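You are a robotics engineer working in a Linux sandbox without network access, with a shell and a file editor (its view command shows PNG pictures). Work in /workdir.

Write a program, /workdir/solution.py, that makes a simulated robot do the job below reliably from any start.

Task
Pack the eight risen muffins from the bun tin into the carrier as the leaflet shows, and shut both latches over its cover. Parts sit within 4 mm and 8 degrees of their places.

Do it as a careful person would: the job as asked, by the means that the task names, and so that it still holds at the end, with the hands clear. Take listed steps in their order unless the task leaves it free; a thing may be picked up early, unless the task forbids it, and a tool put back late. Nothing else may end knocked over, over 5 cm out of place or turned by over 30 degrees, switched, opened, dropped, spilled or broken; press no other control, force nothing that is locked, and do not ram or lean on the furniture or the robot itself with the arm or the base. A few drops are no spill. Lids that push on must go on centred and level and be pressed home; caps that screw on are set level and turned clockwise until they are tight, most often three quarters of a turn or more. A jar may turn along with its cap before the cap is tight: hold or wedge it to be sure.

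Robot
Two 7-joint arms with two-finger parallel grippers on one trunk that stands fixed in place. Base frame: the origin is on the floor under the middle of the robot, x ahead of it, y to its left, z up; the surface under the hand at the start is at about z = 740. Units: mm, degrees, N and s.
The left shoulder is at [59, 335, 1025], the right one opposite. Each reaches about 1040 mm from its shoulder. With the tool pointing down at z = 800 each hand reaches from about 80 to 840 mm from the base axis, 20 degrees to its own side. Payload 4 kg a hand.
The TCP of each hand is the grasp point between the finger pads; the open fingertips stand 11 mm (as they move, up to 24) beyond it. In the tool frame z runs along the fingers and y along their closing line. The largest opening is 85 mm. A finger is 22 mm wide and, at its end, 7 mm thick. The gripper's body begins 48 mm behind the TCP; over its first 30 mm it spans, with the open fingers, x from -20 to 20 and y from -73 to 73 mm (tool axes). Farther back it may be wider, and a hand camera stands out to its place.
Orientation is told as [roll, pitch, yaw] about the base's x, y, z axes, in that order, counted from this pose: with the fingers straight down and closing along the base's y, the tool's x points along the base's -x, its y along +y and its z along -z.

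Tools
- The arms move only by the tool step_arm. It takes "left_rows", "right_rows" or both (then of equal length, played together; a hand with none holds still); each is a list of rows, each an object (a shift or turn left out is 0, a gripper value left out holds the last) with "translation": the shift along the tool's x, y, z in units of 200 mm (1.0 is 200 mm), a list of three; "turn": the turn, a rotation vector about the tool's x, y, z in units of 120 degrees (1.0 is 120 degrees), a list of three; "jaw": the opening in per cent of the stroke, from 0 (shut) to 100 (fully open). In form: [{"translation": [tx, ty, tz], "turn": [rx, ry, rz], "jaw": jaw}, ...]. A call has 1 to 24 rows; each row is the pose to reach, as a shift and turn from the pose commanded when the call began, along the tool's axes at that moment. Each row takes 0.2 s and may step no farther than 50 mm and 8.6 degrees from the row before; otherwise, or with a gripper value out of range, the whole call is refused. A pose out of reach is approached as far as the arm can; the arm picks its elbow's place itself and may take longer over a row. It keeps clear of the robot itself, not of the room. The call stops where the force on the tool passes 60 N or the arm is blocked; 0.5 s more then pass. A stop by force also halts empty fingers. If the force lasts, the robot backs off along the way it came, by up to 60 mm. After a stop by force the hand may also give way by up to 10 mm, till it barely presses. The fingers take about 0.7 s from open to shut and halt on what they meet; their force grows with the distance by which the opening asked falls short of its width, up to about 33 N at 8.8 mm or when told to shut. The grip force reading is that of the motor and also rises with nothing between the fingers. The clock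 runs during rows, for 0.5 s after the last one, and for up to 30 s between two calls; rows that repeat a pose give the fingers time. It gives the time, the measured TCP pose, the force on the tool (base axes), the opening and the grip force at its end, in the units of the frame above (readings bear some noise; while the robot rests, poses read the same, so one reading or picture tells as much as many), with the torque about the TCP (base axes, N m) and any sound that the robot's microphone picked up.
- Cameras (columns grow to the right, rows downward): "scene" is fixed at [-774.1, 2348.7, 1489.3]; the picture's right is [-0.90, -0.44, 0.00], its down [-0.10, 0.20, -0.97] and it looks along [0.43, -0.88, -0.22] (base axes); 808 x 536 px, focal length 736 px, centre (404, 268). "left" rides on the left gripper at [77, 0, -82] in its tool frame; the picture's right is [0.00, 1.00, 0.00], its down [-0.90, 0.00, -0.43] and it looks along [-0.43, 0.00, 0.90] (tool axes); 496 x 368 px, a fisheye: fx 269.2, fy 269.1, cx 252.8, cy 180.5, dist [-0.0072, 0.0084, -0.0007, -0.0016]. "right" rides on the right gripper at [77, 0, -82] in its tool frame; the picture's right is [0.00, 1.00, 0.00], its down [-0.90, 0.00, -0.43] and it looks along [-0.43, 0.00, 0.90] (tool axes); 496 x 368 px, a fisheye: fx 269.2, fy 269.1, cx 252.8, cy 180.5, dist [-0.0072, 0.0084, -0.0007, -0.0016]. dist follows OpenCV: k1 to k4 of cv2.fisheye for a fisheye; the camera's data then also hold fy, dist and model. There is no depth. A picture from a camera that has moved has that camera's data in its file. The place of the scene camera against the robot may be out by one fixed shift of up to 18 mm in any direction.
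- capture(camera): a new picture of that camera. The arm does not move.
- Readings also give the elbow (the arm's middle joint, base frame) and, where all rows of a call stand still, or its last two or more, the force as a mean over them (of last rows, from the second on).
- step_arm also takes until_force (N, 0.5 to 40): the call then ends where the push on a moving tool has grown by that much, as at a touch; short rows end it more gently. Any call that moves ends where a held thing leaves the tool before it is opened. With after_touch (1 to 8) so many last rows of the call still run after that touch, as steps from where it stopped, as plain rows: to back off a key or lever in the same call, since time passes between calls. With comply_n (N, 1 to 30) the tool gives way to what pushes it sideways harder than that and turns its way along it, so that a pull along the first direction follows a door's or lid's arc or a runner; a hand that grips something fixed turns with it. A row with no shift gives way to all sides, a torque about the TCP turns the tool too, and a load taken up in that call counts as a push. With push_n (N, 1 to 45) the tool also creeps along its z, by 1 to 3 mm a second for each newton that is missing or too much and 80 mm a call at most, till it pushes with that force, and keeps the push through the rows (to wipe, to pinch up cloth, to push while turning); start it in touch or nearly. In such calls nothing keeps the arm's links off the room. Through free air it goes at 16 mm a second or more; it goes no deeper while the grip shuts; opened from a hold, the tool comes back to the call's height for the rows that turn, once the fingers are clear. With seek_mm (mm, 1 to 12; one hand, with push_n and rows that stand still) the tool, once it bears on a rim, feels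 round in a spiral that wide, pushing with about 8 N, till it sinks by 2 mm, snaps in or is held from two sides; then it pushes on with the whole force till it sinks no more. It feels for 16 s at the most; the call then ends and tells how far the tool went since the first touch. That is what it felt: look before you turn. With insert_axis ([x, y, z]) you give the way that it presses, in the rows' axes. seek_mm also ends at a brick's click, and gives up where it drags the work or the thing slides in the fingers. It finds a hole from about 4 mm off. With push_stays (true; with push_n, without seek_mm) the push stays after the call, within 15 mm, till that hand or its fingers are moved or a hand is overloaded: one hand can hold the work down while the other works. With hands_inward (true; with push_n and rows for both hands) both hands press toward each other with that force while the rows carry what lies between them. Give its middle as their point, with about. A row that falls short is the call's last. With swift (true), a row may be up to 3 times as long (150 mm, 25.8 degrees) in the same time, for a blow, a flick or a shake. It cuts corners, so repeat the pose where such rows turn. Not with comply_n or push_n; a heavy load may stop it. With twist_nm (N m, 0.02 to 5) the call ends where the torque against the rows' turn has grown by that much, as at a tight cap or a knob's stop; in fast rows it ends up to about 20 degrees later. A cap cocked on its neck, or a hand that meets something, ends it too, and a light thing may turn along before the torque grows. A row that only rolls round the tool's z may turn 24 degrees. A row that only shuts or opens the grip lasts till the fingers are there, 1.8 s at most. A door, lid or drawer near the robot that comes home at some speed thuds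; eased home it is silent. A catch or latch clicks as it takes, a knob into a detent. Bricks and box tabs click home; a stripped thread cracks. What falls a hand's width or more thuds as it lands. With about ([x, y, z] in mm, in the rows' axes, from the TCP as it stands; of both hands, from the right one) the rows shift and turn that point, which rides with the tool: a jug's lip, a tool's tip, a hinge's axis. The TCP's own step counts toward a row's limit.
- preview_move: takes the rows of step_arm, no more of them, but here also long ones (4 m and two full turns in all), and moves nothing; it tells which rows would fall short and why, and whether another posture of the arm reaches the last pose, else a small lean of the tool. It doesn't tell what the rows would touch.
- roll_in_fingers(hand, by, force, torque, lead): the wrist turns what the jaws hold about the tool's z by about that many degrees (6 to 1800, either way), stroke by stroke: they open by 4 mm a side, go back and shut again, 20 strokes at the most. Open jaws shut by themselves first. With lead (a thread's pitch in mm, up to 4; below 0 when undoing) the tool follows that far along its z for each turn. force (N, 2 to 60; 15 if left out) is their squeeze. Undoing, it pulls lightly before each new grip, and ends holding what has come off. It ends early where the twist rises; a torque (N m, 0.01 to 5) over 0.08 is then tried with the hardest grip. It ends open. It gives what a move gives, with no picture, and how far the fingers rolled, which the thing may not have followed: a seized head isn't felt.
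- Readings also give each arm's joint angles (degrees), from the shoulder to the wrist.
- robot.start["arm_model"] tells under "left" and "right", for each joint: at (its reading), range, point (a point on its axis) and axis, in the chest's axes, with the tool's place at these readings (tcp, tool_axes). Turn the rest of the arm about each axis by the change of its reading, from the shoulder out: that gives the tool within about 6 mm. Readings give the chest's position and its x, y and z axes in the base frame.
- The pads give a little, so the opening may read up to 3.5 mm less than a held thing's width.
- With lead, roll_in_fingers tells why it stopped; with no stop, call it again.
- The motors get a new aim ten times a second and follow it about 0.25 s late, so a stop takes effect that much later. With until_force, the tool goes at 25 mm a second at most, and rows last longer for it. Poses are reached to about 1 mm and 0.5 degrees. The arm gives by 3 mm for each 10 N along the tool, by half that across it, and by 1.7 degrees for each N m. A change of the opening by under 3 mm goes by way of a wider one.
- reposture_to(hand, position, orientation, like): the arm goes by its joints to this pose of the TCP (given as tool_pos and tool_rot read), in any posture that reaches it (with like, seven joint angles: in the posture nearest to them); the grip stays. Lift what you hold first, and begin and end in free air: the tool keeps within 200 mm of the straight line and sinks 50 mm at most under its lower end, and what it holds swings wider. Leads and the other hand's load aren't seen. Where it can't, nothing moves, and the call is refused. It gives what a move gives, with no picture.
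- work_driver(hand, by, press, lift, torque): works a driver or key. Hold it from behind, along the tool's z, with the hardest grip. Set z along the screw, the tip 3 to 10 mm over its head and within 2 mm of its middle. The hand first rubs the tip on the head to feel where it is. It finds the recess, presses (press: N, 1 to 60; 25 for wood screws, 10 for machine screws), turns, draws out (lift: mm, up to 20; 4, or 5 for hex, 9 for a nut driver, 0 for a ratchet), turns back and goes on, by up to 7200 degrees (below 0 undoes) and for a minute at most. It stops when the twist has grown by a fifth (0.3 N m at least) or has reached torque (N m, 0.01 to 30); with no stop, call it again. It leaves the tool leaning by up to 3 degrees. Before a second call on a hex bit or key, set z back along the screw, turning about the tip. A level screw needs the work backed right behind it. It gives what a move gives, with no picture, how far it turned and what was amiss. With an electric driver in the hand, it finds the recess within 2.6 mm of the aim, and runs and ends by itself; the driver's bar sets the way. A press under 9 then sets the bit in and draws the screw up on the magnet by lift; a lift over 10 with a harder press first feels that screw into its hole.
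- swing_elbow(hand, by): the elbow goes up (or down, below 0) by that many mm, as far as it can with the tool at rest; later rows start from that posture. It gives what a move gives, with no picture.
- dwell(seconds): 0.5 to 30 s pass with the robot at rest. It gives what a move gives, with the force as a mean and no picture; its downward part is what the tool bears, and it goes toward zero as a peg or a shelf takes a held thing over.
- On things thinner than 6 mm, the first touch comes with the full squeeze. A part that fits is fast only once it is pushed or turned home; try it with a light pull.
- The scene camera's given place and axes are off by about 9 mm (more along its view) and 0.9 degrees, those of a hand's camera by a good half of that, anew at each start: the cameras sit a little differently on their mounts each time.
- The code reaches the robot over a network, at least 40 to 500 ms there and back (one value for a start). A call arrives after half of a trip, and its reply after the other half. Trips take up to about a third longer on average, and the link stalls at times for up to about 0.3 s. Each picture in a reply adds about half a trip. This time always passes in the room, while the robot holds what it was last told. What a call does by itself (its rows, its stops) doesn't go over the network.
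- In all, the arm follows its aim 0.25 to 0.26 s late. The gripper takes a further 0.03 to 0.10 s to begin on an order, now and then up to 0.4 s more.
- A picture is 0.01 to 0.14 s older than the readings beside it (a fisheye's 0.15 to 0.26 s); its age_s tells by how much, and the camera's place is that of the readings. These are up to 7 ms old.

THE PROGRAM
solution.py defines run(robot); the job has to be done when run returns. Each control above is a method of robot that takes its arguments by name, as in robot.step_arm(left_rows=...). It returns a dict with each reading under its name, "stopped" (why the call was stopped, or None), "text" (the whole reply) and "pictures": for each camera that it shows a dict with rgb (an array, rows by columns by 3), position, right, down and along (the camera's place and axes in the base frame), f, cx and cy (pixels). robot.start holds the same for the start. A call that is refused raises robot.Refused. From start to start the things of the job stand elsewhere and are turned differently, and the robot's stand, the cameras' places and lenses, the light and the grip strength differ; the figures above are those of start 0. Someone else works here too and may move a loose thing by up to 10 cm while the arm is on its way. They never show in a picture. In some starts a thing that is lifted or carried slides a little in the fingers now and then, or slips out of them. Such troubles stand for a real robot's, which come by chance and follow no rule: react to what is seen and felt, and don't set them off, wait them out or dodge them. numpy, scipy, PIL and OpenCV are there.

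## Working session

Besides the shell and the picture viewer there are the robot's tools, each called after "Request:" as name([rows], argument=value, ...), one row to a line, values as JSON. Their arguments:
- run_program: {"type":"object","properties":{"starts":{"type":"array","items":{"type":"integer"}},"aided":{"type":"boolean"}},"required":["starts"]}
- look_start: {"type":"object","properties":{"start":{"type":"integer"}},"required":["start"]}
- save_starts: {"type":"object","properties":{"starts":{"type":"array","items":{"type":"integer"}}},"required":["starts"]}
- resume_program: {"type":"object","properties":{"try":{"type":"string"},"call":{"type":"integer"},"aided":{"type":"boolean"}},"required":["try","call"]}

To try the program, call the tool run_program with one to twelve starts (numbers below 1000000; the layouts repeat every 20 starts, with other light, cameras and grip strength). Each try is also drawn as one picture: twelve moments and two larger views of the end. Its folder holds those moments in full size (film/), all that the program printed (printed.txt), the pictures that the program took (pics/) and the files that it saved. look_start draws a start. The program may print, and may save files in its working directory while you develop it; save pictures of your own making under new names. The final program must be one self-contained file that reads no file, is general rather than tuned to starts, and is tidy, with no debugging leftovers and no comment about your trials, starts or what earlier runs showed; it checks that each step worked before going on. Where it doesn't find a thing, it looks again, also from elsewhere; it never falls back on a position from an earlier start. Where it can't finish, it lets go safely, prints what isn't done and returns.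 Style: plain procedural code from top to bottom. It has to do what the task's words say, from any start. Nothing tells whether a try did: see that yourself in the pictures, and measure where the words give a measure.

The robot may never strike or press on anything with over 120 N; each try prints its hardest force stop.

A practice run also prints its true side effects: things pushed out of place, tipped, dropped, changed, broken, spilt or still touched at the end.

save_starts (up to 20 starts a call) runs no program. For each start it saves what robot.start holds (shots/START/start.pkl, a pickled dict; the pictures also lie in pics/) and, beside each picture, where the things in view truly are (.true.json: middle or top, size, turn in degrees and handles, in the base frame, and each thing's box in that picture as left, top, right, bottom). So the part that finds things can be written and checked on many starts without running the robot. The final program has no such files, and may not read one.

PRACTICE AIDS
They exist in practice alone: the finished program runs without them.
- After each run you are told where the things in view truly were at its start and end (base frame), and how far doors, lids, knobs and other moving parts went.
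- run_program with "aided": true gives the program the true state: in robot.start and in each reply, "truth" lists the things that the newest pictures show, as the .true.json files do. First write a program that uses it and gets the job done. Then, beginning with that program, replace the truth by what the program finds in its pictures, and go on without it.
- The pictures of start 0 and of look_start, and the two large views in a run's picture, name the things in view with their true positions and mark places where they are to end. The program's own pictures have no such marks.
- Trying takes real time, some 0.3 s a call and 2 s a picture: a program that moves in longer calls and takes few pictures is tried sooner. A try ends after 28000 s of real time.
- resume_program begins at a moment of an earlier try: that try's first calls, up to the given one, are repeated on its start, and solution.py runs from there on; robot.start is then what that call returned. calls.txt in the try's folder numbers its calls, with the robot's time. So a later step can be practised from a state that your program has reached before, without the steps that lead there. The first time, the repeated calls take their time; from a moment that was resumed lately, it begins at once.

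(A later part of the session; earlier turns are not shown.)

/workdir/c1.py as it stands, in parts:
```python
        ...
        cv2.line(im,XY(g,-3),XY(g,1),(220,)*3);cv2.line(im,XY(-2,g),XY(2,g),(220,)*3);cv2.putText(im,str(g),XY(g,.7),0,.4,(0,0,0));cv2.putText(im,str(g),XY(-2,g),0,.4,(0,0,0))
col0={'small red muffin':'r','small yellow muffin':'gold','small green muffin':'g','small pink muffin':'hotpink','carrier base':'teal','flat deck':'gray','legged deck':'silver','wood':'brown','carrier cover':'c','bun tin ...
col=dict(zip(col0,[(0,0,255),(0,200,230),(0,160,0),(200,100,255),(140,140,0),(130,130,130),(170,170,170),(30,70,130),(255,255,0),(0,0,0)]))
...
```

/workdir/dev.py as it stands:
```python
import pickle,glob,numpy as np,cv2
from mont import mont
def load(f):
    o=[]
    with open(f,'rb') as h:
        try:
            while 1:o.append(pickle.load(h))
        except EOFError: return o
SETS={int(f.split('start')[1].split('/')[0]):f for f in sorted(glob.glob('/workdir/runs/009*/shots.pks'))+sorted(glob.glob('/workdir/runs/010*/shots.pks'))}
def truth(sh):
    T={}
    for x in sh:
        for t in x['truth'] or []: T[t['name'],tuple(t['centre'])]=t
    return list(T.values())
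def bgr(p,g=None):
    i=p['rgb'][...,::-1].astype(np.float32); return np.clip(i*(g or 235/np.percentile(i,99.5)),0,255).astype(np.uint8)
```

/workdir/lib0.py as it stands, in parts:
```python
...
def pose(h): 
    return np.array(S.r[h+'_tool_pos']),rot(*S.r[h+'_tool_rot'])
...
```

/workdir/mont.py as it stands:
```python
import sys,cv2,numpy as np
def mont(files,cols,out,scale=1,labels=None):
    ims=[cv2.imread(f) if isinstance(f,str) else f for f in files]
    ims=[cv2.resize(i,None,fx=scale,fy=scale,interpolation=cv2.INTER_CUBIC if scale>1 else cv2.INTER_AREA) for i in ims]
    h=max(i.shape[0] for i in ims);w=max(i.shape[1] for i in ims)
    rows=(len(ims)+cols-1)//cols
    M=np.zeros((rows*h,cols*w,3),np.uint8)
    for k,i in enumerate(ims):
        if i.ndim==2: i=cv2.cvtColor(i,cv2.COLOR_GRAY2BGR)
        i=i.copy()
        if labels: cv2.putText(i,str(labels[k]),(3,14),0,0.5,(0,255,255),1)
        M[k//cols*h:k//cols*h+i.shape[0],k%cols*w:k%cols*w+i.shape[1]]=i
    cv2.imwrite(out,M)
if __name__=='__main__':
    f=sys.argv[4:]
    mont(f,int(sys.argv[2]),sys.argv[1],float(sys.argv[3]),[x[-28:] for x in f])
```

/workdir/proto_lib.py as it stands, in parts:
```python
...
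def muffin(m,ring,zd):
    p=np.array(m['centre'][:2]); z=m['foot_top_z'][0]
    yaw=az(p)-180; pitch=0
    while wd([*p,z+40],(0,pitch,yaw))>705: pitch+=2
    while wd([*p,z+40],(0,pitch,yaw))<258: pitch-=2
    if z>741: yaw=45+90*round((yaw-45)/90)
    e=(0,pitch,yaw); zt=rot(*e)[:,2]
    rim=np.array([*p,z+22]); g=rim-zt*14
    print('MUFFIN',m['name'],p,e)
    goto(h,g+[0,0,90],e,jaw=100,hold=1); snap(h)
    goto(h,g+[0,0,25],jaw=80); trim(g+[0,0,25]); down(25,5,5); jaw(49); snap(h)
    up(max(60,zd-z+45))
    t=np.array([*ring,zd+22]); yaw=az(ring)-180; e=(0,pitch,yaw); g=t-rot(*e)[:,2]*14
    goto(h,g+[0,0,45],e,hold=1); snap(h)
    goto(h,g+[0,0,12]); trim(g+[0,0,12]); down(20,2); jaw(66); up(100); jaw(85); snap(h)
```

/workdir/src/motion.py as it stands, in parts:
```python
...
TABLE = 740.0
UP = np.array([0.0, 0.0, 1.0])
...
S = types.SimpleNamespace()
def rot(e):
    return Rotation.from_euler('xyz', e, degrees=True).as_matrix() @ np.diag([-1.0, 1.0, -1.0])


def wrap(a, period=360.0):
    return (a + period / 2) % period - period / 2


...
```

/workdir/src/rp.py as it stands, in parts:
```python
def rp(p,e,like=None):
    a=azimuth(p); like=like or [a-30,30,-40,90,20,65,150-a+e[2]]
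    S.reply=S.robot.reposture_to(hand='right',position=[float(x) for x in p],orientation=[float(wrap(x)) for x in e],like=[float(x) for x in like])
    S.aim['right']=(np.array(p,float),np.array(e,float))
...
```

View /workdir/v/a.png

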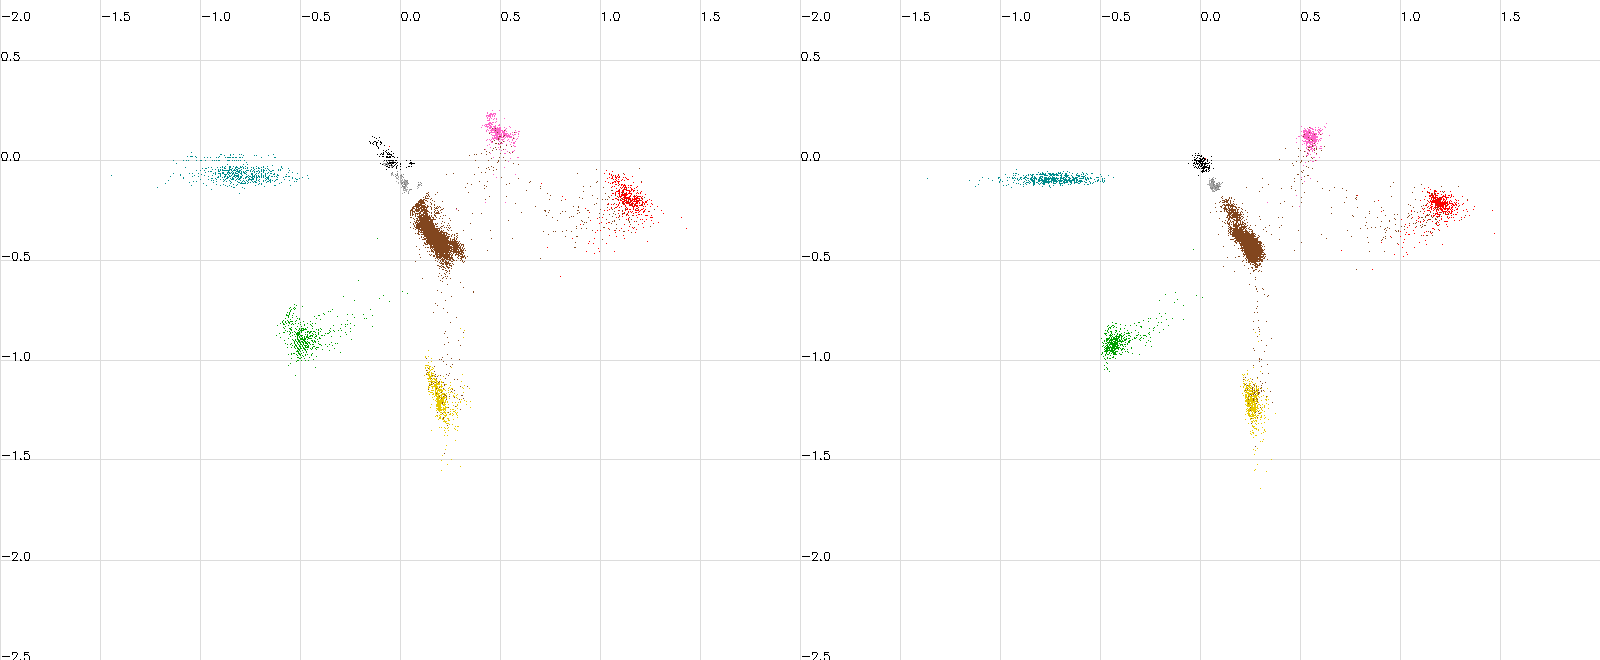

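```bash
cd /workdir && cat > src/vision.py <<'E'


# ---------------------------------------------------------------- cameras and colours

def camera(view, mount=None):
    """Place and axes of the hand camera, corrected by the error of its mount."""
    mount = S.mount if mount is None else mount
    return view['position'] + mount[:3] @ view['axes'], cv2.Rodrigues(np.radians(mount[3:]))[0] @ view['axes']


def project(view, points, mount=None):
    centre, axes = camera(view, mount)
    q = (points - centre) @ axes.T
    r = np.hypot(q[..., 0], q[..., 1]) + 1e-9
    t = np.minimum(np.arctan2(r, q[..., 2]), 1.4)
    s = t * np.polyval([*view['dist'][::-1], 1], t * t) / r
    return np.stack([view['cx'] + view['f'] * s * q[..., 0], view['cy'] + view['fy'] * s * q[..., 1]], -1)


def sample(image, pixels):
    pixels = pixels.astype(np.float32)
    return cv2.remap(image, pixels[..., 0], pixels[..., 1], cv2.INTER_LINEAR)


def hide(view, points, grow):
    """Mark what lies behind the hull of these points as not seen."""
    hull = cv2.convexHull(project(view, points).astype(np.int32))
    cv2.fillConvexPoly(view['seen'], hull, 0)
    cv2.polylines(view['seen'], [hull], True, 0, 2 * grow)


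def fingertip(gap):
    return np.interp(gap, [0, 13, 34, 53, 59, 85], [23.9, 24.3, 23.1, 20.3, 19.2, 10.9])


def make_view(picture, pose, gap):
    u, _, vt = np.linalg.svd(np.array([picture['right'], picture['down'], picture['along']]))
    view = dict(picture, axes=u @ vt, position=np.array(picture['position'], float),
                rgb=picture['rgb'].astype(np.float32), seen=np.zeros(picture['rgb'].shape[:2], np.float32))
    view['seen'][4:-30, 8:-8] = 1
    end = fingertip(gap)
    for side in (-1, 1):
        for xs, ys, zs in (((-12, 12), (gap / 2, gap / 2 + 8), (end - 40, end)),
                           ((-14, 14), (gap / 2, gap / 2 + 22), (end - 65, end - 37)),
                           ((-20, 20), (15, gap / 4 + 52), (-78, end - 60))):
            box = np.array([[x, side * y, z] for x in xs for y in ys for z in zs])
            hide(view, pose[0] + box @ rot(pose[1]).T, 3)
    return view


def balance(views):
    """Gains that bring the wooden table to a fixed colour, whatever the light."""
    pixels = np.concatenate([view['rgb'][20:200:3, 100:400:3].reshape(-1, 3) for view in views]) + 1
    wood = (pixels[:, 0] > 1.3 * pixels[:, 2]) & (pixels[:, 0] > 1.05 * pixels[:, 1]) & (pixels.sum(1) > 80)
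    return (np.array([170, 135, 88]) / np.median(pixels[wood], 0)).astype(np.float32)


def is_colour(rgb, colour):
    r, g, b = np.moveaxis(rgb * S.gain + 2, -1, 0)
    warm, cold = np.log(r / g), np.log(b / g)
    if colour == 'teal':
        return (warm < -0.25) & (cold > -0.4) & (cold < 0.15) & (g > 15)
    if colour == 'green':
        return (warm < -0.12) & (cold < -0.55) & (g > 30)
    if colour == 'yellow':
        return (warm > 0.05) & (warm < 0.55) & (cold < -0.8) & (g > 40)
    if colour == 'red':
        return (warm > 0.8) & (cold < 0.1) & (r > 50)
    if colour == 'pink':
        return (warm > 0.34) & (warm < 0.85) & (cold > -0.1) & (r > 60)
    if colour == 'tin':
        return (np.abs(warm) < 0.2) & (cold > -0.2) & (g < 130)
    return (np.abs(warm - 0.02) < 0.15) & (cold > -0.27) & (cold < 0.05) & (g > 70)


def mask(view, colour):
    if colour not in view:
        view[colour] = is_colour(cv2.GaussianBlur(view['rgb'], (3, 3), 0.7), colour).astype(np.float32)
    return view[colour]


# ---------------------------------------------------------------- coarse search by templates

def layers(name, u, v):
    """Template of a thing, seen from above: (colour, height, where it is, where it is not, weight)."""
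    u, v = np.abs(u), np.abs(v)
    square, r = np.maximum(u, v), np.hypot(u, v)
    if name == 'base':
        return [('teal', 14, (square > 82) & (square < 93) & (r < 122), (square > 99) & (square < 111), 0.75),
                ('white', 15, (u > 106) & (u < 127) & (v < 17), (v > 106) & (v < 127) & (u < 17), 0.25)]
    if name in SLAB:
        return [('white', SLAB[name], (square < 75) & (square > 62), (square > 81) & (square < 92), 0.7),
                ('teal', SLAB[name] + 24, r < 7, (r > 16) & (r < 30), 0.3)]
    if name == 'cover':
        return [('teal', 118, (u < 45) & (v < 6), ((u > 53) | (v > 13)) & (u < 66) & (v < 28), 1.0)]
    if name == 'leaflet':
        return [('white', 3, (u < 14) & (v < 200), (u < 14) & (v > 218) & (v < 250), 1.0)]
    return [(name, 25, r < 22, (r > 31) & (r < 38), 1.0)]


def chart(views, colour, grid, z):
    """Map of a colour on a level plane: 1 where it is seen, -1 where it is not, 0 where unknown."""
    points = np.dstack([grid, np.full(grid.shape[:2], z)])
    total, weight = np.zeros(grid.shape[:2], np.float32), np.full(grid.shape[:2], 0.003, np.float32)
    for view in views:
        pixels, ray = project(view, points), points - camera(view)[0]
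        w = sample(view['seen'], pixels) * np.float32(ray[..., 2] ** 2 / np.sum(ray * ray, -1)) ** 3
        total += w * (2 * sample(mask(view, colour), pixels) - 1)
        weight += w
    return total / weight


def search(name, views, area, lift=0.0, cell=3.0):
    """Best matches of a thing's template in an area (x0, x1, y0, y1), as (score, pose), best first."""
    half = int(np.ceil({'base': 160, 'cover': 72}.get(name, 132 if name in SLAB else 39) / cell))
    xs, ys = (np.arange(a - half * cell, b + (half + 1) * cell, cell) for a, b in (area[:2], area[2:]))
    grid = np.stack(np.meshgrid(xs, ys), -1)
    x, y = np.meshgrid(*[np.arange(-half, half + 1) * cell] * 2)
    charts = [chart(views, colour, grid, TABLE + lift + z) for colour, z, *_ in layers(name, x, y)]
    angles = np.arange(0, 1 if name in COLOURS else 90 if name in SLAB else 180, 3.0)
    scores = []
    for a in np.radians(angles):
        parts = layers(name, x * np.cos(a) + y * np.sin(a), y * np.cos(a) - x * np.sin(a))
        scores.append(sum(cv2.matchTemplate(found, np.float32(w / 2 * (on / on.sum() - off / off.sum())), cv2.TM_CCORR)
                          for found, (_, _, on, off, w) in zip(charts, parts)))
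    best, turn, grid = np.max(scores, 0), np.argmax(scores, 0), grid[half:-half, half:-half]
    matches = []
    for _ in range(4):
        i = np.unravel_index(best.argmax(), best.shape)
        matches.append((best[i], np.array([*grid[i], TABLE + lift, angles[turn[i]], 0.0, 0.0])))
        best[np.linalg.norm(grid - grid[i], axis=-1) < (45 if name in COLOURS else 120)] = -2
    return matches


# ---------------------------------------------------------------- fine fit of outlines

def slab(half_u, half_v, corner, *heights):
    a = np.radians([90 * k + d for k in range(4) for d in (0.01, 22.5, 45, 67.5, 89.99)])
    u = np.sign(np.cos(a)) * (half_u - corner) + corner * np.cos(a)
    v = np.sign(np.sin(a)) * (half_v - corner) + corner * np.sin(a)
    return np.vstack([np.c_[u, v, np.full(len(a), z)] for z in heights])


def lathe(*profile):
    a = np.radians(np.arange(0, 360, 10))
    return np.vstack([np.c_[r * np.cos(a), r * np.sin(a), np.full(len(a), z)] for r, z in profile])


COLOURS = ('yellow', 'red', 'pink', 'green')
SLAB = {'flat deck': 3.5, 'legged deck': 50.0}
SHAPES = {'base': ('teal', np.vstack([slab(94.8, 94.8, 20, 0, 15.5), slab(86, 86, 8, 23)])),
          'flat deck': ('white', slab(77.4, 77.4, 6, 0, 3.5)),
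          'legged deck': ('white', slab(77.4, 77.4, 6, 48, 50)),
          'cover': ('teal', slab(47.2, 7.4, 1, 111, 121)),
          **{colour: (colour, lathe((26.3, 22), (24, 26), (18, 30), (8, 33))) for colour in COLOURS}}


def turned(q):
    """Rotation of a pose (x, y, z, yaw, tilt about x, tilt about y)."""
    return cv2.Rodrigues(np.radians([q[4], q[5], 0.0]))[0] @ cv2.Rodrigues(np.radians([0.0, 0.0, q[3]]))[0]


def put(points, q):
    return points @ turned(q).T + q[:3]


def edges(view, name, q, reach):
    """Look for the outline within reach (pixels) of where the pose puts it.

    Gives the points of the shape, the pixels found for them, their normals and how many were in sight."""
    colour, shape = SHAPES[name]
    rays = put(shape, q) - camera(view)[0]
    plane = np.linalg.svd(rays.mean(0)[None])[2]
    hull = cv2.convexHull(np.float32(1000 * (rays @ plane[1:].T) / (rays @ plane[:1].T)), returnPoints=False).ravel()
    a, b = shape[hull], shape[np.roll(hull, -1)]
    length = np.linalg.norm(b - a, axis=1) + 1e-9
    ends = np.cumsum(length)
    at = np.arange(0.5, ends[-1], 3.0 if ends[-1] > 300 else 1.5)
    k = np.searchsorted(ends, at)
    along = (b - a)[k] / length[k, None]
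    points = b[k] - along * (ends[k] - at)[:, None]
    pixels = project(view, put(points, q))
    tangent = project(view, put(points + 0.1 * along, q)) - pixels
    tangent /= np.linalg.norm(tangent, axis=1)[:, None] + 1e-9
    normal = tangent[:, ::-1] * [1, -1]
    normal *= np.sign(np.sum(normal * (pixels - project(view, put(shape.mean(0), q))), 1))[:, None]
    steps = np.arange(-reach - 2.5, reach + 2.6, 0.5)
    across = pixels[:, None] + normal[:, None] * steps[:, None]
    profile = sum(sample(view['rgb'], across + shift * tangent[:, None]) for shift in (-1, 0, 1)) / 3
    slope = cv2.GaussianBlur(np.linalg.norm((profile[:, :-2] - profile[:, 2:]) * S.gain, axis=-1), (5, 1), 1.0)
    inside = is_colour(profile, colour)
    merit = np.where(inside[:, :-10] & ~inside[:, 10:], slope[:, 4:-4], 0)
    rows, best = np.arange(len(points)), merit.argmax(1) + 4
    before, peak, after = (slope[rows, best + d] for d in (-1, 0, 1))
    offset = steps[best + 1] + 0.25 * (before - after) / np.minimum(before - 2 * peak + after, -1e-6)
    in_sight = sample(view['seen'], across)[rows, np.where(merit.max(1) > 0, best + 1, len(steps) // 2)] > 0.99
    good = in_sight & (merit.max(1) > 4) & (peak >= before) & (peak >= after)
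    return points[good], (pixels + normal * offset[:, None])[good], normal[good], in_sight.sum()


def fit(name, q, views, slack, reaches=(9, 5, 3, 2), mount_slack=0.0):
    """Fit a pose to the outlines in the views. The columns of slack are the ways it may change.

    Gives the pose, the camera mount and the share of the visible outline that matches."""
    q0, mount0, slack = np.array(q, float), S.mount, np.array(slack, float).reshape(6, -1)
    n = slack.shape[1]
    give = mount_slack * np.array([5, 5, 5, 0.6, 0.6, 0.6])
    x = np.zeros(n + (6 if mount_slack else 0))

    def unpack(x):
        return q0 + slack @ x[:n], mount0 + (give * x[n:] if mount_slack else 0)

    def misses(x):
        q, mount = unpack(x)
        return np.concatenate([np.sum((project(view, put(points, q), mount) - pixels) * normal, 1)
                               for view, (points, pixels, normal, _) in zip(views, found)])

    for reach in reaches:
        q, S.mount = unpack(x)
        found = [edges(view, name, q, reach) for view in views]
        S.mount = mount0
        soft = reach / 5
        x = least_squares(lambda x: np.r_[soft * np.arcsinh(misses(x) / soft * 2) / 2, x], x, max_nfev=12).x
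    return *unpack(x), np.sum(np.abs(misses(x)) < 1.0) / max(sum(f[3] for f in found), 30)
E
cat > t4.py <<'E'
from dev import *
import time
exec(open('src/motion.py').read()+open('src/vision.py').read())
def prep(s,tags=None):
    sh=load(SETS[s]); S.mount=np.zeros(6)
    V=[dict(make_view(x['pic'],x['pose'],x['gap']),tag=x['tag']) for x in sh]; S.gain=balance(V[:6]); return sh,V,truth(sh)
NM={'base':'carrier base','cover':'carrier cover'}
def tr(T,n): return [t for t in T if t['name']==NM.get(n,n if 'deck' in n else f'small {n} muffin')]
def err(q,T,n):
    t=min(tr(T,n),key=lambda t:np.hypot(*(q[:2]-t['centre'][:2])))
    return np.r_[q[:2]-t['centre'][:2],0 if n in COLOURS else wrap(q[3]-t['yaw'],90 if n in SLAB else 180)]
if __name__=='__main__':
  for s in SETS:
    sh,V,T=prep(s); t0=time.time(); o=''
    for n in SHAPES:
        m=search(n,V[:6],(170,780,-900,460))
        o+=' | '+n[:4]+' '+' '.join('%.2f(%d%s)'%(sc,min(99,np.hypot(*err(q,T,n)[:2])),'' if n in COLOURS or k else ',%d'%err(q,T,n)[2]) for k,(sc,q) in enumerate(m[:4 if n=='red' else 3 if n in COLOURS else 2]))
    print(s,o,'%.1fs'%(time.time()-t0))
E
python t4.py
```

```text
1  | base 0.93(5,0) 0.27(99) | flat 0.90(6,-1) 0.46(99) | legg 0.88(4,0) 0.43(99) | cove 0.95(7,0) 0.58(99) | yell 0.99(4) 0.98(6) 0.35(99) | red 0.96(7) 0.96(5) 0.94(99) 0.35(99) | pink 0.98(7) 0.97(4) 0.35(99) | gree 0.98(5) 0.96(6) 0.35(99) 3.1s
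2  | base 0.89(5,-1) 0.27(99) | flat 0.90(5,3) 0.47(99) | legg 0.86(6,1) 0.39(99) | cove 0.99(5,1) 0.48(99) | yell 0.92(3) 0.86(2) 0.33(99) | red 0.91(6) 0.89(4) 0.86(78) 0.33(99) | pink 0.93(5) 0.83(5) 0.33(99) | gree 0.92(6) 0.88(6) 0.33(99) 2.1s
3  | base 0.84(9,-2) 0.27(99) | flat 0.95(5,-1) 0.43(99) | legg 0.85(9,1) 0.42(99) | cove 0.85(9,-3) 0.51(99) | yell 0.89(8) 0.88(7) 0.35(99) | red 0.94(7) 0.87(99) 0.82(5) 0.35(99) | pink 0.91(12) 0.86(5) 0.32(99) | gree 0.88(11) 0.78(6) 0.35(99) 2.2s
4  | base 0.95(3,-2) 0.26(99) | flat 0.92(3,1) 0.39(99) | legg 0.93(1,-1) 0.44(99) | cove 0.98(2,-1) 0.54(99) | yell 0.99(2) 0.98(3) 0.33(99) | red 0.99(2) 0.97(3) 0.95(74) 0.33(99) | pink 0.98(5) 0.98(3) 0.33(99) | gree 0.99(3) 0.98(2) 0.33(99) 2.3s
10  | base 0.96(1,-3) 0.27(99) | flat 0.94(1,-3) 0.35(99) | legg 0.91(1,1) 0.51(99) | cove 0.99(2,1) 0.41(99) | yell 0.99(2) 0.99(1) 0.32(99) | red 0.99(2) 0.99(0) 0.97(99) 0.32(99) | pink 0.99(3) 0.95(3) 0.32(99) | gree 0.98(1) 0.97(0) 0.32(99) 2.5s
11  | base 0.92(9,0) 0.26(99) | flat 0.83(9,-2) 0.38(99) | legg 0.93(9,-1) 0.51(99) | cove 0.94(10,0) 0.38(99) | yell 0.90(9) 0.90(13) 0.33(99) | red 0.91(9) 0.88(72) 0.88(12) 0.33(99) | pink 0.87(14) 0.86(7) 0.33(99) | gree 0.93(14) 0.87(7) 0.33(99) 2.4s
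12  | base 0.96(1,-1) 0.27(99) | flat 0.90(2,3) 0.49(99) | legg 0.94(2,0) 0.51(99) | cove 0.97(1,-1) 0.51(99) | yell 1.00(2) 0.95(5) 0.33(99) | red 0.99(2) 0.99(2) 0.96(99) 0.33(99) | pink 0.99(3) 0.96(2) 0.33(99) | gree 0.98(5) 0.97(2) 0.33(99) 2.7s
14  | base 0.98(1,0) 0.27(99) | flat 0.99(0,1) 0.50(99) | legg 0.95(3,2) 0.49(99) | cove 0.97(3,-1) 0.54(99) | yell 1.00(1) 0.99(3) 0.33(99) | red 0.99(3) 0.98(2) 0.96(99) 0.33(99) | pink 0.98(2) 0.98(2) 0.33(99) | gree 1.00(2) 0.99(1) 0.33(99) 2.4s
15  | base 0.81(8,0) 0.27(99) | flat 0.79(7,-1) 0.51(99) | legg 0.74(13,-3) 0.40(99) | cove 0.82(8,1) 0.54(99) | yell 0.96(13) 0.95(8) 0.27(99) | red 0.87(8) 0.83(76) 0.75(2) 0.27(99) | pink 0.92(2) 0.85(4) 0.27(99) | gree 0.82(6) 0.81(1) 0.27(99) 2.1s
16  | base 0.94(5,1) 0.27(99) | flat 0.95(5,0) 0.41(99) | legg 0.97(5,0) 0.56(99) | cove 0.97(4,-1) 0.60(99) | yell 0.99(7) 0.97(4) 0.33(99) | red 0.97(99) 0.96(5) 0.95(3) 0.33(99) | pink 0.98(5) 0.96(6) 0.33(99) | gree 0.99(6) 0.96(4) 0.33(99) 2.0s
18  | base 0.93(8,1) 0.27(99) | flat 0.87(9,2) 0.45(99) | legg 0.90(10,0) 0.49(99) | cove 0.97(10,2) 0.47(99) | yell 0.94(6) 0.93(7) 0.33(99) | red 0.92(8) 0.91(10) 0.86(66) 0.33(99) | pink 1.00(10) 0.91(12) 0.33(99) | gree 0.90(10) 0.88(7) 0.33(99) 2.3s
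19  | base 0.95(6,1) 0.27(99) | flat 0.91(5,3) 0.45(99) | legg 0.90(4,-1) 0.48(99) | cove 0.97(8,0) 0.44(99) | yell 1.00(4) 0.99(7) 0.33(99) | red 0.99(3) 0.99(3) 0.94(68) 0.33(99) | pink 1.00(5) 0.97(5) 0.31(99) | gree 0.99(1) 0.98(5) 0.31(99) 2.0s
5  | base 0.96(1,-1) 0.29(99) | flat 0.92(2,0) 0.49(99) | legg 0.91(2,0) 0.51(99) | cove 0.95(5,2) 0.53(99) | yell 1.00(4) 0.99(1) 0.33(99) | red 0.98(1) 0.97(1) 0.97(99) 0.33(99) | pink 0.98(0) 0.97(3) 0.33(99) | gree 0.98(2) 0.98(3) 0.33(99) 2.3s
6  | base 0.97(2,2) 0.27(99) | flat 0.93(2,-1) 0.48(99) | legg 0.95(3,0) 0.40(99) | cove 0.98(2,-1) 0.52(99) | yell 1.00(3) 0.99(0) 0.34(99) | red 1.00(2) 0.98(1) 0.97(99) 0.34(99) | pink 0.99(6) 0.98(2) 0.34(99) | gree 0.99(2) 0.99(4) 0.34(99) 2.3s
7  | base 0.97(2,0) 0.27(99) | flat 0.96(1,2) 0.46(99) | legg 0.96(3,3) 0.55(99) | cove 0.99(2,0) 0.48(99) | yell 0.99(2) 0.99(2) 0.34(99) | red 0.99(4) 0.98(3) 0.94(99) 0.34(99) | pink 0.99(3) 0.99(4) 0.34(99) | gree 0.99(3) 0.97(2) 0.34(99) 2.6s
```

```bash
cd /workdir && cat > t5.py <<'E'
from t4 import *
import t4
np.set_printoptions(suppress=True,linewidth=200)
LEVEL=np.eye(6)[:,[0,1,3]]*[10,10,5]; XY=np.eye(6)[:,:2]*10; XYZ=np.eye(6)[:,:3]*10
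FULL=np.eye(6)*[10,10,10,5,3,3]
mounts={};E={}
for s in SETS:
    sh,V,T=prep(s); t0=time.time()
    q=search('base',V[:6],(170,780,-500,200))[0][1]
    B=[v for v in V if v['tag']=='base']
    q1,m1,sup=fit('base',q,B,LEVEL,(20,12,6,3,2,2),1.0)
    S.mount=m1; mounts[s]=m1
    q2,m2,sup2=fit('base',q1,B+V[2:4],LEVEL,(3,2),1.0)
    o=f'{s} m {m1.round(2)} {(m2-m1).round(1)} {sup:.2f} {err(q1,T,"base").round(1)} {time.time()-t0:.1f}s'
    E.setdefault('base',[]).append(np.r_[err(q1,T,'base'),sup])
    for v in B:
        q,_,sup=fit('base',q1,[v],FULL); E.setdefault('base1',[]).append(np.r_[q-q1,sup])
    for v in V:
        n=v['tag'].replace('small ','').replace(' muffin','')
        if n not in SHAPES or n=='base': continue
        p=np.array(sh[V.index(v) if 0 else [id(x) for x in V].index(id(v))]['pose'][0])
        sc,q=search(n,[v],(p[0]-110,p[0]+110,p[1]-110,p[1]+110))[0]
        if sc<0.6: o+=f' MISS {n} {sc:.2f}'; continue
        if n in COLOURS:
            t=min(tr(T,n),key=lambda t:np.hypot(*(q[:2]-t['centre'][:2]))); q[2]=t['foot_top_z'][0]
        q,_,sup=fit(n,q,[v],XY if n in COLOURS else LEVEL)
        qq,_,sup2=fit(n,q,[v],XYZ if n in COLOURS else FULL,(3,2,2))
        e=err(q,T,n); R=rot(sh[[id(x) for x in V].index(id(v))]['pose'][1]); e[:2]=R[:2,:2].T@e[:2]
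        E.setdefault(n,[]).append(np.r_[e,sc,sup,(qq-q)[[2,4,5]],sup2])
    print(o)
pickle.dump(mounts,open('mounts.pkl','wb'))
for n,v in E.items(): v=np.array(v); print(n,len(v),'\n mean',v.mean(0).round(2),'\n std ',v.std(0).round(2),'\n min ',v.min(0).round(2))
E
python t5.py
```

```text
1 m [ 2.3   1.19  0.5   0.38 -0.31  0.08] [-0.   0.2  0.  -0.  -0.  -0. ] 0.91 [ 0.   0.4 -0.1] 1.9s
2 m [-6.35 -1.98 -5.2   0.39 -0.01  0.14] [ 0.3  0.1 -0.  -0.   0.1 -0.2] 0.94 [0.4 0.  0.1] 1.1s
3 m [-3.78 -1.96 -9.64 -0.59  0.   -0.31] [-0.2 -0.5 -0.   0.1  0.  -0.3] 0.95 [-0.4  0.4 -0.2] 1.2s MISS yellow 0.19
4 m [-0.1   1.76  0.53 -0.11  0.37 -0.1 ] [ 0.4 -0.3 -0.   0.1  0.1 -0.2] 0.95 [ 0.  -0.  -0.1] 0.8s
10 m [-5.57 -3.62  6.8   0.24 -0.68 -0.31] [-0.6  0.1 -0.  -0.  -0.1  0.1] 0.93 [-0.2 -0.3 -0.4] 0.9s
11 m [-0.98  2.13 10.38  0.89 -0.62 -0.22] [ 0.4  0.4  0.  -0.1  0.2 -0.4] 0.96 [-0.4 -0.3  0.2] 1.1s
12 m [ 4.62 -2.04  4.08  0.07  0.24  0.32] [ 0.2  0.4  0.  -0.1 -0.   0.3] 0.91 [-0.6 -0.5 -0.1] 1.1s
14 m [ 0.42  0.78 -1.44 -0.22  0.17 -0.11] [ 0.3 -0.   0.   0.   0.1 -0. ] 0.95 [-0.1  0.2 -0.1] 1.0s
15 m [-3.27  8.71 -3.04  0.06 -0.24  0.53] [ 1.   0.2  0.  -0.   0.1  0.5] 0.95 [-1.1 -1.  -0. ] 1.2s
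16 m [ 1.64 -5.47  4.38 -0.16  0.31 -0.24] [ 0.1 -0.6 -0.1  0.1  0.  -0. ] 0.93 [-0.3 -0.4  0.4] 1.1s MISS red 0.25 MISS green 0.23
18 m [ 6.35  0.46  5.02  0.09 -0.36 -0.36] [-0.2  0.1 -0.  -0.   0.  -0.4] 0.91 [-0.1  0.5  0.2] 1.0s
19 m [-1.56 -0.58 -2.85 -0.22 -0.76  0.15] [-0.2 -0.4 -0.   0.1 -0.  -0.2] 0.92 [-0.2  0.9 -0.4] 1.0s
5 m [-0.66 -5.3   6.48  0.34 -0.23 -0.09] [ 0.1 -0.3 -0.   0.1 -0.   0.4] 0.92 [ 0.2  0.2 -0.7] 1.1s
6 m [ 0.8  -1.93  0.45  0.54 -0.12  0.3 ] [-0.4  0.6 -0.  -0.1 -0.1 -0. ] 0.92 [ 0.3  0.  -0.3] 0.9s
7 m [-0.75 -0.72  3.07 -0.27 -0.18 -0.45] [-0.5 -0.1  0.   0.  -0.  -0.4] 0.90 [-0.3 -0.5  0.5] 0.9s
base 15 
 mean [-0.19 -0.02 -0.07  0.93] 
 std  [0.35 0.47 0.3  0.02] 
 min  [-1.07 -0.99 -0.69  0.9 ]
base1 60 
 mean [ 0.01 -0.01  0.07  0.    0.04  0.01  0.93] 
 std  [0.1  0.09 0.21 0.03 0.16 0.15 0.02] 
 min  [-0.22 -0.22 -0.27 -0.07 -0.3  -0.25  0.89]
cover 15 
 mean [-0.15  0.23 -0.06  1.    0.94 -0.25  0.09  0.01  0.95] 
 std  [0.46 0.44 0.33 0.   0.01 0.7  0.34 0.66 0.02] 
 min  [-0.75 -0.31 -0.8   0.99  0.91 -1.09 -0.42 -0.86  0.9 ]
flat deck 12 
 mean [ 0.02 -0.31  0.1   0.97  0.89  1.03 -0.22  0.06  0.91] 
 std  [0.48 0.35 0.47 0.01 0.04 0.21 0.16 0.13 0.02] 
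 min  [-0.94 -0.82 -0.79  0.95  0.81  0.74 -0.65 -0.13  0.85]
legged deck 12 
 mean [ 0.25 -0.28  0.09  0.92  0.93  0.85 -0.05 -0.02  0.94] 
 std  [0.37 0.46 0.45 0.05 0.07 0.33 0.15 0.15 0.07] 
 min  [-0.7  -1.08 -0.78  0.85  0.78  0.31 -0.36 -0.23  0.79]
red 11 
 mean [4.39 5.07 0.   0.98 0.59 5.45 0.   0.   0.9 ] 
 std  [12.29 16.56  0.    0.04  0.09  1.97  0.    0.    0.1 ] 
 min  [-1.63 -1.55  0.    0.86  0.46  2.67  0.    0.    0.72]
green 11 
 mean [0.05 0.51 0.   1.   0.6  3.6  0.   0.   0.76] 
 std  [1.02 0.39 0.   0.   0.08 0.87 0.   0.   0.11] 
 min  [-1.8  -0.41  0.    0.99  0.47  1.91  0.    0.    0.56]
pink 11 
 mean [ 0.28 -0.04  0.    0.99  0.79  2.83  0.    0.    0.94] 
 std  [0.79 0.43 0.   0.01 0.17 1.41 0.   0.   0.06] 
 min  [-1.   -0.8   0.    0.97  0.55  1.    0.    0.    0.85]
yellow 11 
 mean [ 0.36 -0.18  0.    1.    0.86  2.01  0.    0.    0.98] 
 std  [0.45 0.54 0.   0.   0.17 1.38 0.   0.   0.03] 
 min  [-0.45 -0.9   0.    0.99  0.54  0.83  0.    0.    0.89]
```

```bash
cd /workdir && cat > t6.py <<'E'
from t4 import *
XY=np.eye(6)[:,:2]*10; XYZ=np.eye(6)[:,:3]*10
mounts=pickle.load(open('mounts.pkl','rb')); ims=[]
def draw(v,n,q,half=60,sc=3):
    pts,px,nm,_=edges(v,n,q,3); c=project(v,put(SHAPES[n][1].mean(0),q))
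    im=bgr(v); M=np.array([[sc,0,sc*(half-c[0])],[0,sc,sc*(half-c[1])]]); im=cv2.warpAffine(im,M,(2*half*sc,)*2,flags=cv2.INTER_CUBIC)
    for p in px[::2]: cv2.circle(im,tuple((M@[*p,1]).round().astype(int)),1,(255,255,255),-1)
    for p in project(v,put(pts,q))[1::2]: cv2.circle(im,tuple((M@[*p,1]).round().astype(int)),1,(255,0,0),-1)
    return im
for s in (5,7):
    sh,V,T=prep(s); S.mount=mounts[s]
    for x,v in zip(sh,V):
        n=v['tag'].replace('small ','').replace(' muffin','')
        if n not in COLOURS: continue
        t=min(tr(T,n),key=lambda t:np.hypot(*(x['pose'][0][:2]-t['centre'][:2]))); q=np.r_[t['centre'][:2],t['foot_top_z'][0],0,0,0]
        q,_,sup=fit(n,q,[v],XY); ims.append(draw(v,n,q))
sh=pickle.load(open('runs/006_start0/shots.pkl','rb')); S.mount=np.array([-3.9,5.2,4.1,.25,.18,-.19])
V=[make_view(x['pic'],x['pose'],x['gap']) for x in sh]; S.gain=balance([V[7],V[0]])
for k,(x,v) in enumerate(zip(sh,V)):
    if 51<x['gap']<56:
        t=min([t for t in x['truth'] if 'muffin' in t['name']],key=lambda t:np.linalg.norm(x['pose'][0]-t['centre']))
        n=t['name'].split()[1]; q=np.r_[t['centre'][:2],t['centre'][2]-16.3,0,0,0]
        if np.linalg.norm(x['pose'][0]-t['centre'])>40: continue
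        R=rot(x['pose'][1]); ax=np.r_[R[:2,0],0,0,0,0]*10
        q1,_,sup=fit(n,q,[v],XY); q2,_,sup2=fit(n,q,[v],XYZ)
        print(k,n,x['pose'][1].round(),t.get('tilt'),(R.T@(q1-q)[:3]).round(1),round(sup,2),(R.T@(q2-q)[:3]).round(1),round(sup2,2))
        if k%2==1 and len(ims)<15: ims.append(draw(v,n,q,90,2))
mont(ims,5,'v/a.png')
E
python t6.py
```

```text
Traceback (most recent call last):
  File "/workdir/t6.py", line 18, in <module>
    V=[make_view(x['pic'],x['pose'],x['gap']) for x in sh]; S.gain=balance([V[7],V[0]])
       ~~~~~~~~~^^^^^^^^^^^^^^^^^^^^^^^^^^^^^
  File "<string>", line 106, in make_view
  File "<string>", line 86, in hide
cv2.error: OpenCV(4.12.0) /io/opencv/modules/imgproc/src/convhull.cpp:143: error: (-215:Assertion failed) total >= 0 && (depth == CV_32F || depth == CV_32S) in function 'convexHull'
```

View /workdir/v/a.png

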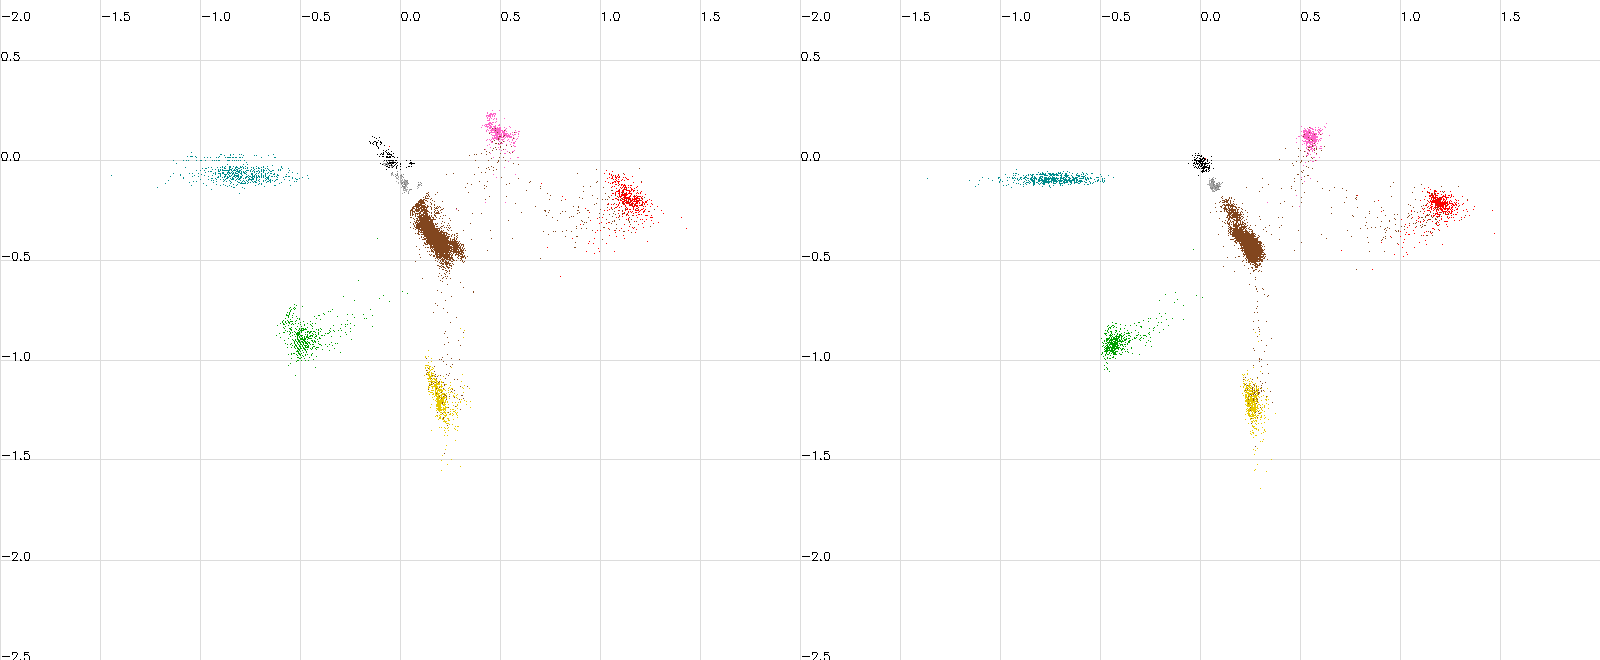

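```bash
cd /workdir && cat >> t4.py <<'E'
def old(r):
    sh=pickle.load(open(f'runs/{r}_start0/shots.pkl','rb')); S.mount=np.array([-3.9,5.2,4.1,.25,.18,-.19])
    for x in sh: x['pose']=(x['pose'][0],Rotation.from_matrix(x['pose'][1]@np.diag([-1.,1,-1])).as_euler('xyz',degrees=True))
    V=[make_view(x['pic'],x['pose'],x['gap']) for x in sh]; S.gain=balance(V[:1]); return sh,V
E
python - <<'E'
s=open('/workdir/t6.py').read()
a=s.index("sh=pickle.load(open('runs/006"); b=s.index("for k,(x,v)")
open('/workdir/t6.py','w').write(s[:a]+"sh,V=old('006')\n"+s[b:])
E
python t6.py
```

```text
8 yellow [  -0.    0. -107.] 0 [ 0.4 -0.6  0. ] 0.78 [ 0.4 -0.6  0. ] 0.78
12 yellow [   0.    0. -135.] 0 [ 1.1 -0.2 -0. ] 0.81 [ 1.1 -0.2  0. ] 0.82
13 yellow [  -0.    0. -153.] 0 [ 1.1  0.  -0. ] 0.38 [ 2.5  0.1 -2.8] 0.53
16 red [   0.    0. -135.] 0 [-0.1 -0.2 -0. ] 0.76 [-0.4 -0.5  0.5] 0.69
17 red [   0.    0. -147.] 0 [ 0.6 -0.2  0. ] 0.4 [ 1.5 -0.4 -1.6] 0.57
20 red [   0.   -6. -163.] 0 [ 1.5  0.1 -0.2] 0.72 [ 1.7  0.2 -0.5] 0.68
21 red [   0.   -6. -162.] 1 [ 1.2  0.3 -0.1] 0.63 [ 1.9 -0.  -1.3] 0.71
31 pink [  -0.   -0. -129.] 0 [ 0.7 -0.   0. ] 0.68 [ 0.7 -0.   0.1] 0.76
32 pink [   0.    0. -156.] 1 [ 1.1 -0.8  0. ] 0.58 [ 2.3  0.  -2.2] 0.51
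35 pink [  -0.    6. -123.] 0 [0.9 0.2 0.1] 0.79 [0.7 0.3 0.3] 0.77
36 pink [  -0.    6. -154.] 0 [ 0.7 -0.   0.1] 0.36 [ 2.7 -0.8 -2.4] 0.54
39 green [   0.   10. -137.] 0 [0.4 0.8 0.1] 0.43 [ 2.1  0.1 -3.1] 0.49
40 green [  -0.   10. -146.] 4 [0.9 0.6 0.2] 0.38 [ 2.1  0.5 -2.2] 0.54
43 green [   0.    0. -140.] 0 [0.4 0.8 0. ] 0.49 [ 0.5  0.9 -0.1] 0.49
44 green [   0.    0. -161.] 0 [-0.4 -0.9 -0. ] 0.27 [ 2.1  0.1 -3.2] 0.56
```

View /workdir/v/a.png

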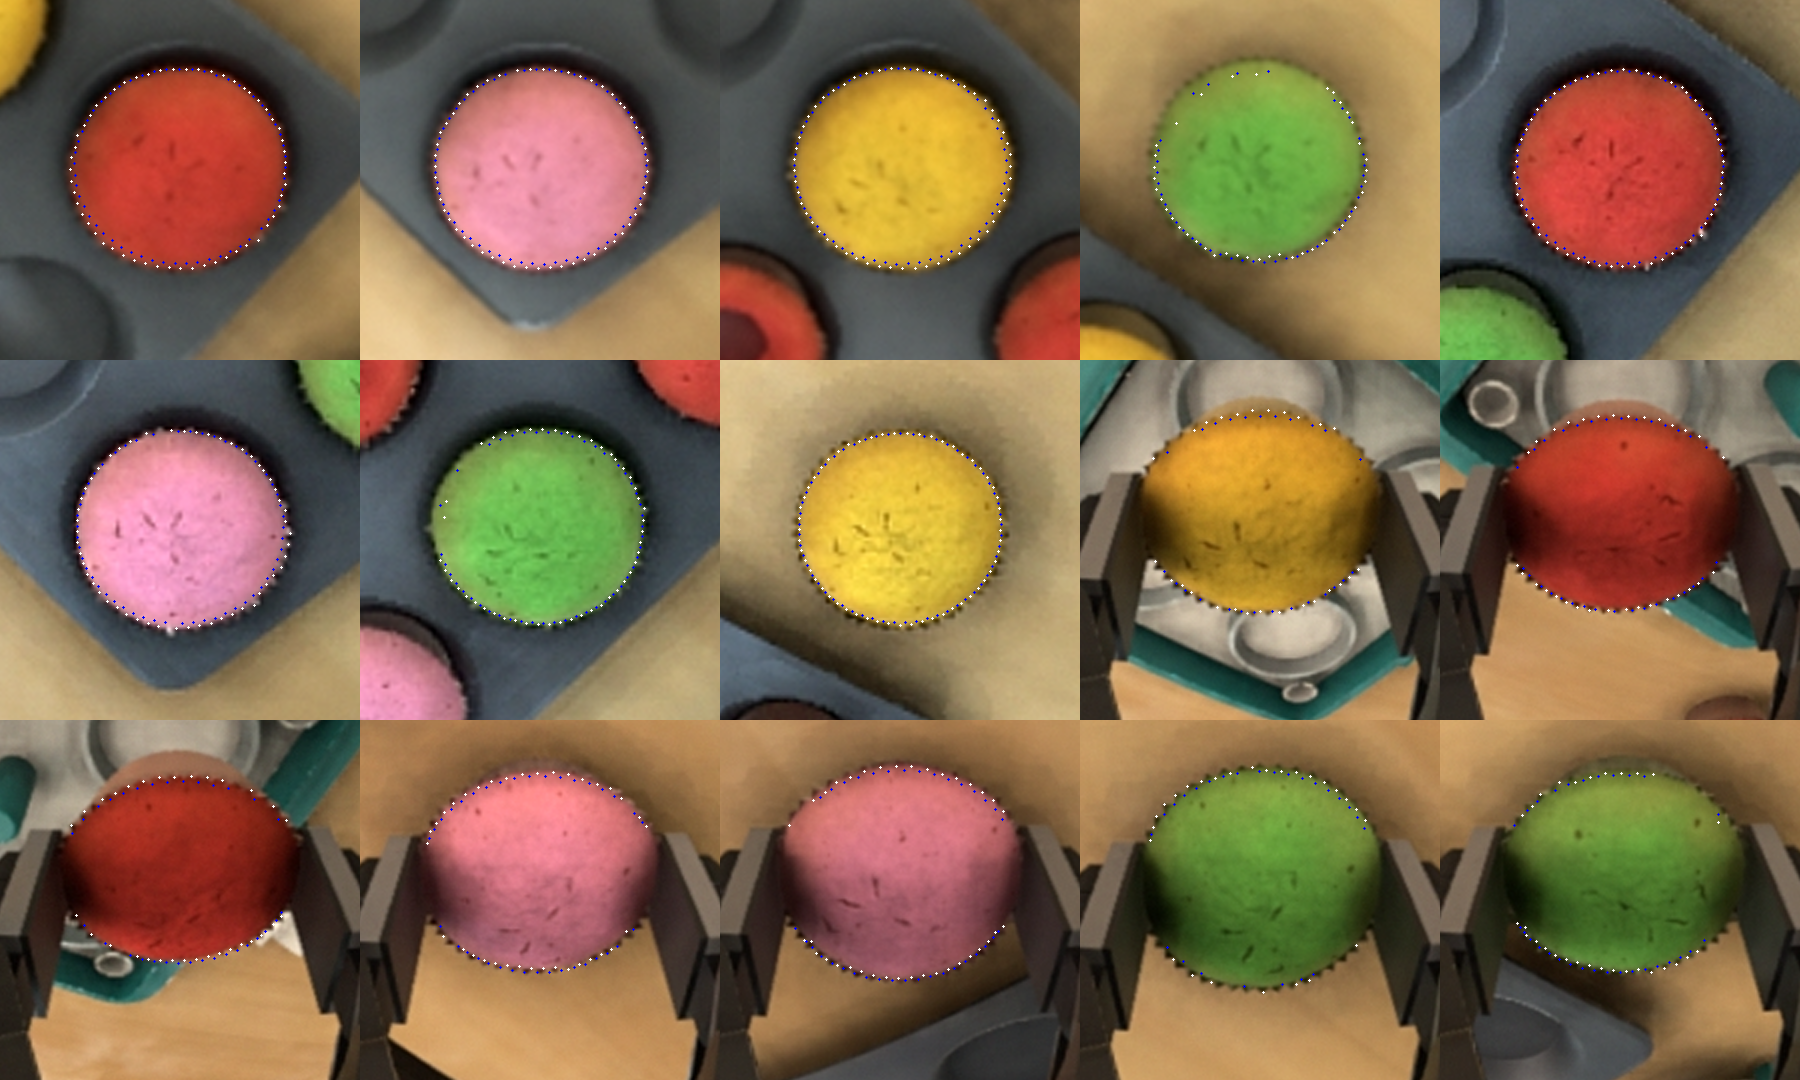

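```bash
cd /workdir && cat > t7.py <<'E'
from t4 import *
sh,V=old('008'); ims=[bgr(V[k]) for k in (0,1,2,3,4,7)]
mont(ims,3,'v/a.png',1.3)
mounts=pickle.load(open('mounts.pkl','rb')); ims=[];lab=[]
for s in range(20):
    d=pickle.load(open(f'shots/{s}/start.pkl','rb')); S.mount=mounts.get(s,np.zeros(6))
    V=[make_view(d['pictures']['right'],(np.array(d['right_tool_pos']),np.array(d['right_tool_rot'])),85)]
    T=[]
    import json
    for c in ['scene','left','right']: T+=json.load(open(f'shots/{s}/pics/000_{c}.true.json'))['things']
    if s in SETS: sh,W,T2=prep(s); T=T+T2; S.mount=mounts[s]; V+=W
    L=[t for t in T if 'leaflet' in t['name']]
    if not L: print(s,'none'); c=np.array([{8:760,9:725,17:775}.get(s,750),-150]); a=0
    else: c=np.array(L[0]['centre'][:2]); a=np.radians(L[0]['yaw']+90)
    n=np.array([np.cos(a),np.sin(a),0]); t=np.array([-n[1],n[0],0]); up=n*np.sin(.47)+UP*np.cos(.47)
    g,h=np.meshgrid(np.arange(220,-220,-1.1),np.arange(305,-10,-1.1)); P=np.r_[c,740]-96*n+g[...,None]*t+h[...,None]*up
    tot=0;wt=1e-9
    for v in V:
        px=project(v,P); r=P-camera(v)[0]; w=sample(v['seen'],px)*(np.abs(r@np.cross(t,up))/np.linalg.norm(r,axis=-1)**3*1e5)**6
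        tot=tot+w[...,None]*sample(v['rgb'],px); wt=wt+w
    ims.append(bgr({'rgb':tot/wt[...,None]})); lab.append(s)
mont(ims,5,'v/b.png',1,lab)
E
python t7.py
```

```text
9 none
17 none
```

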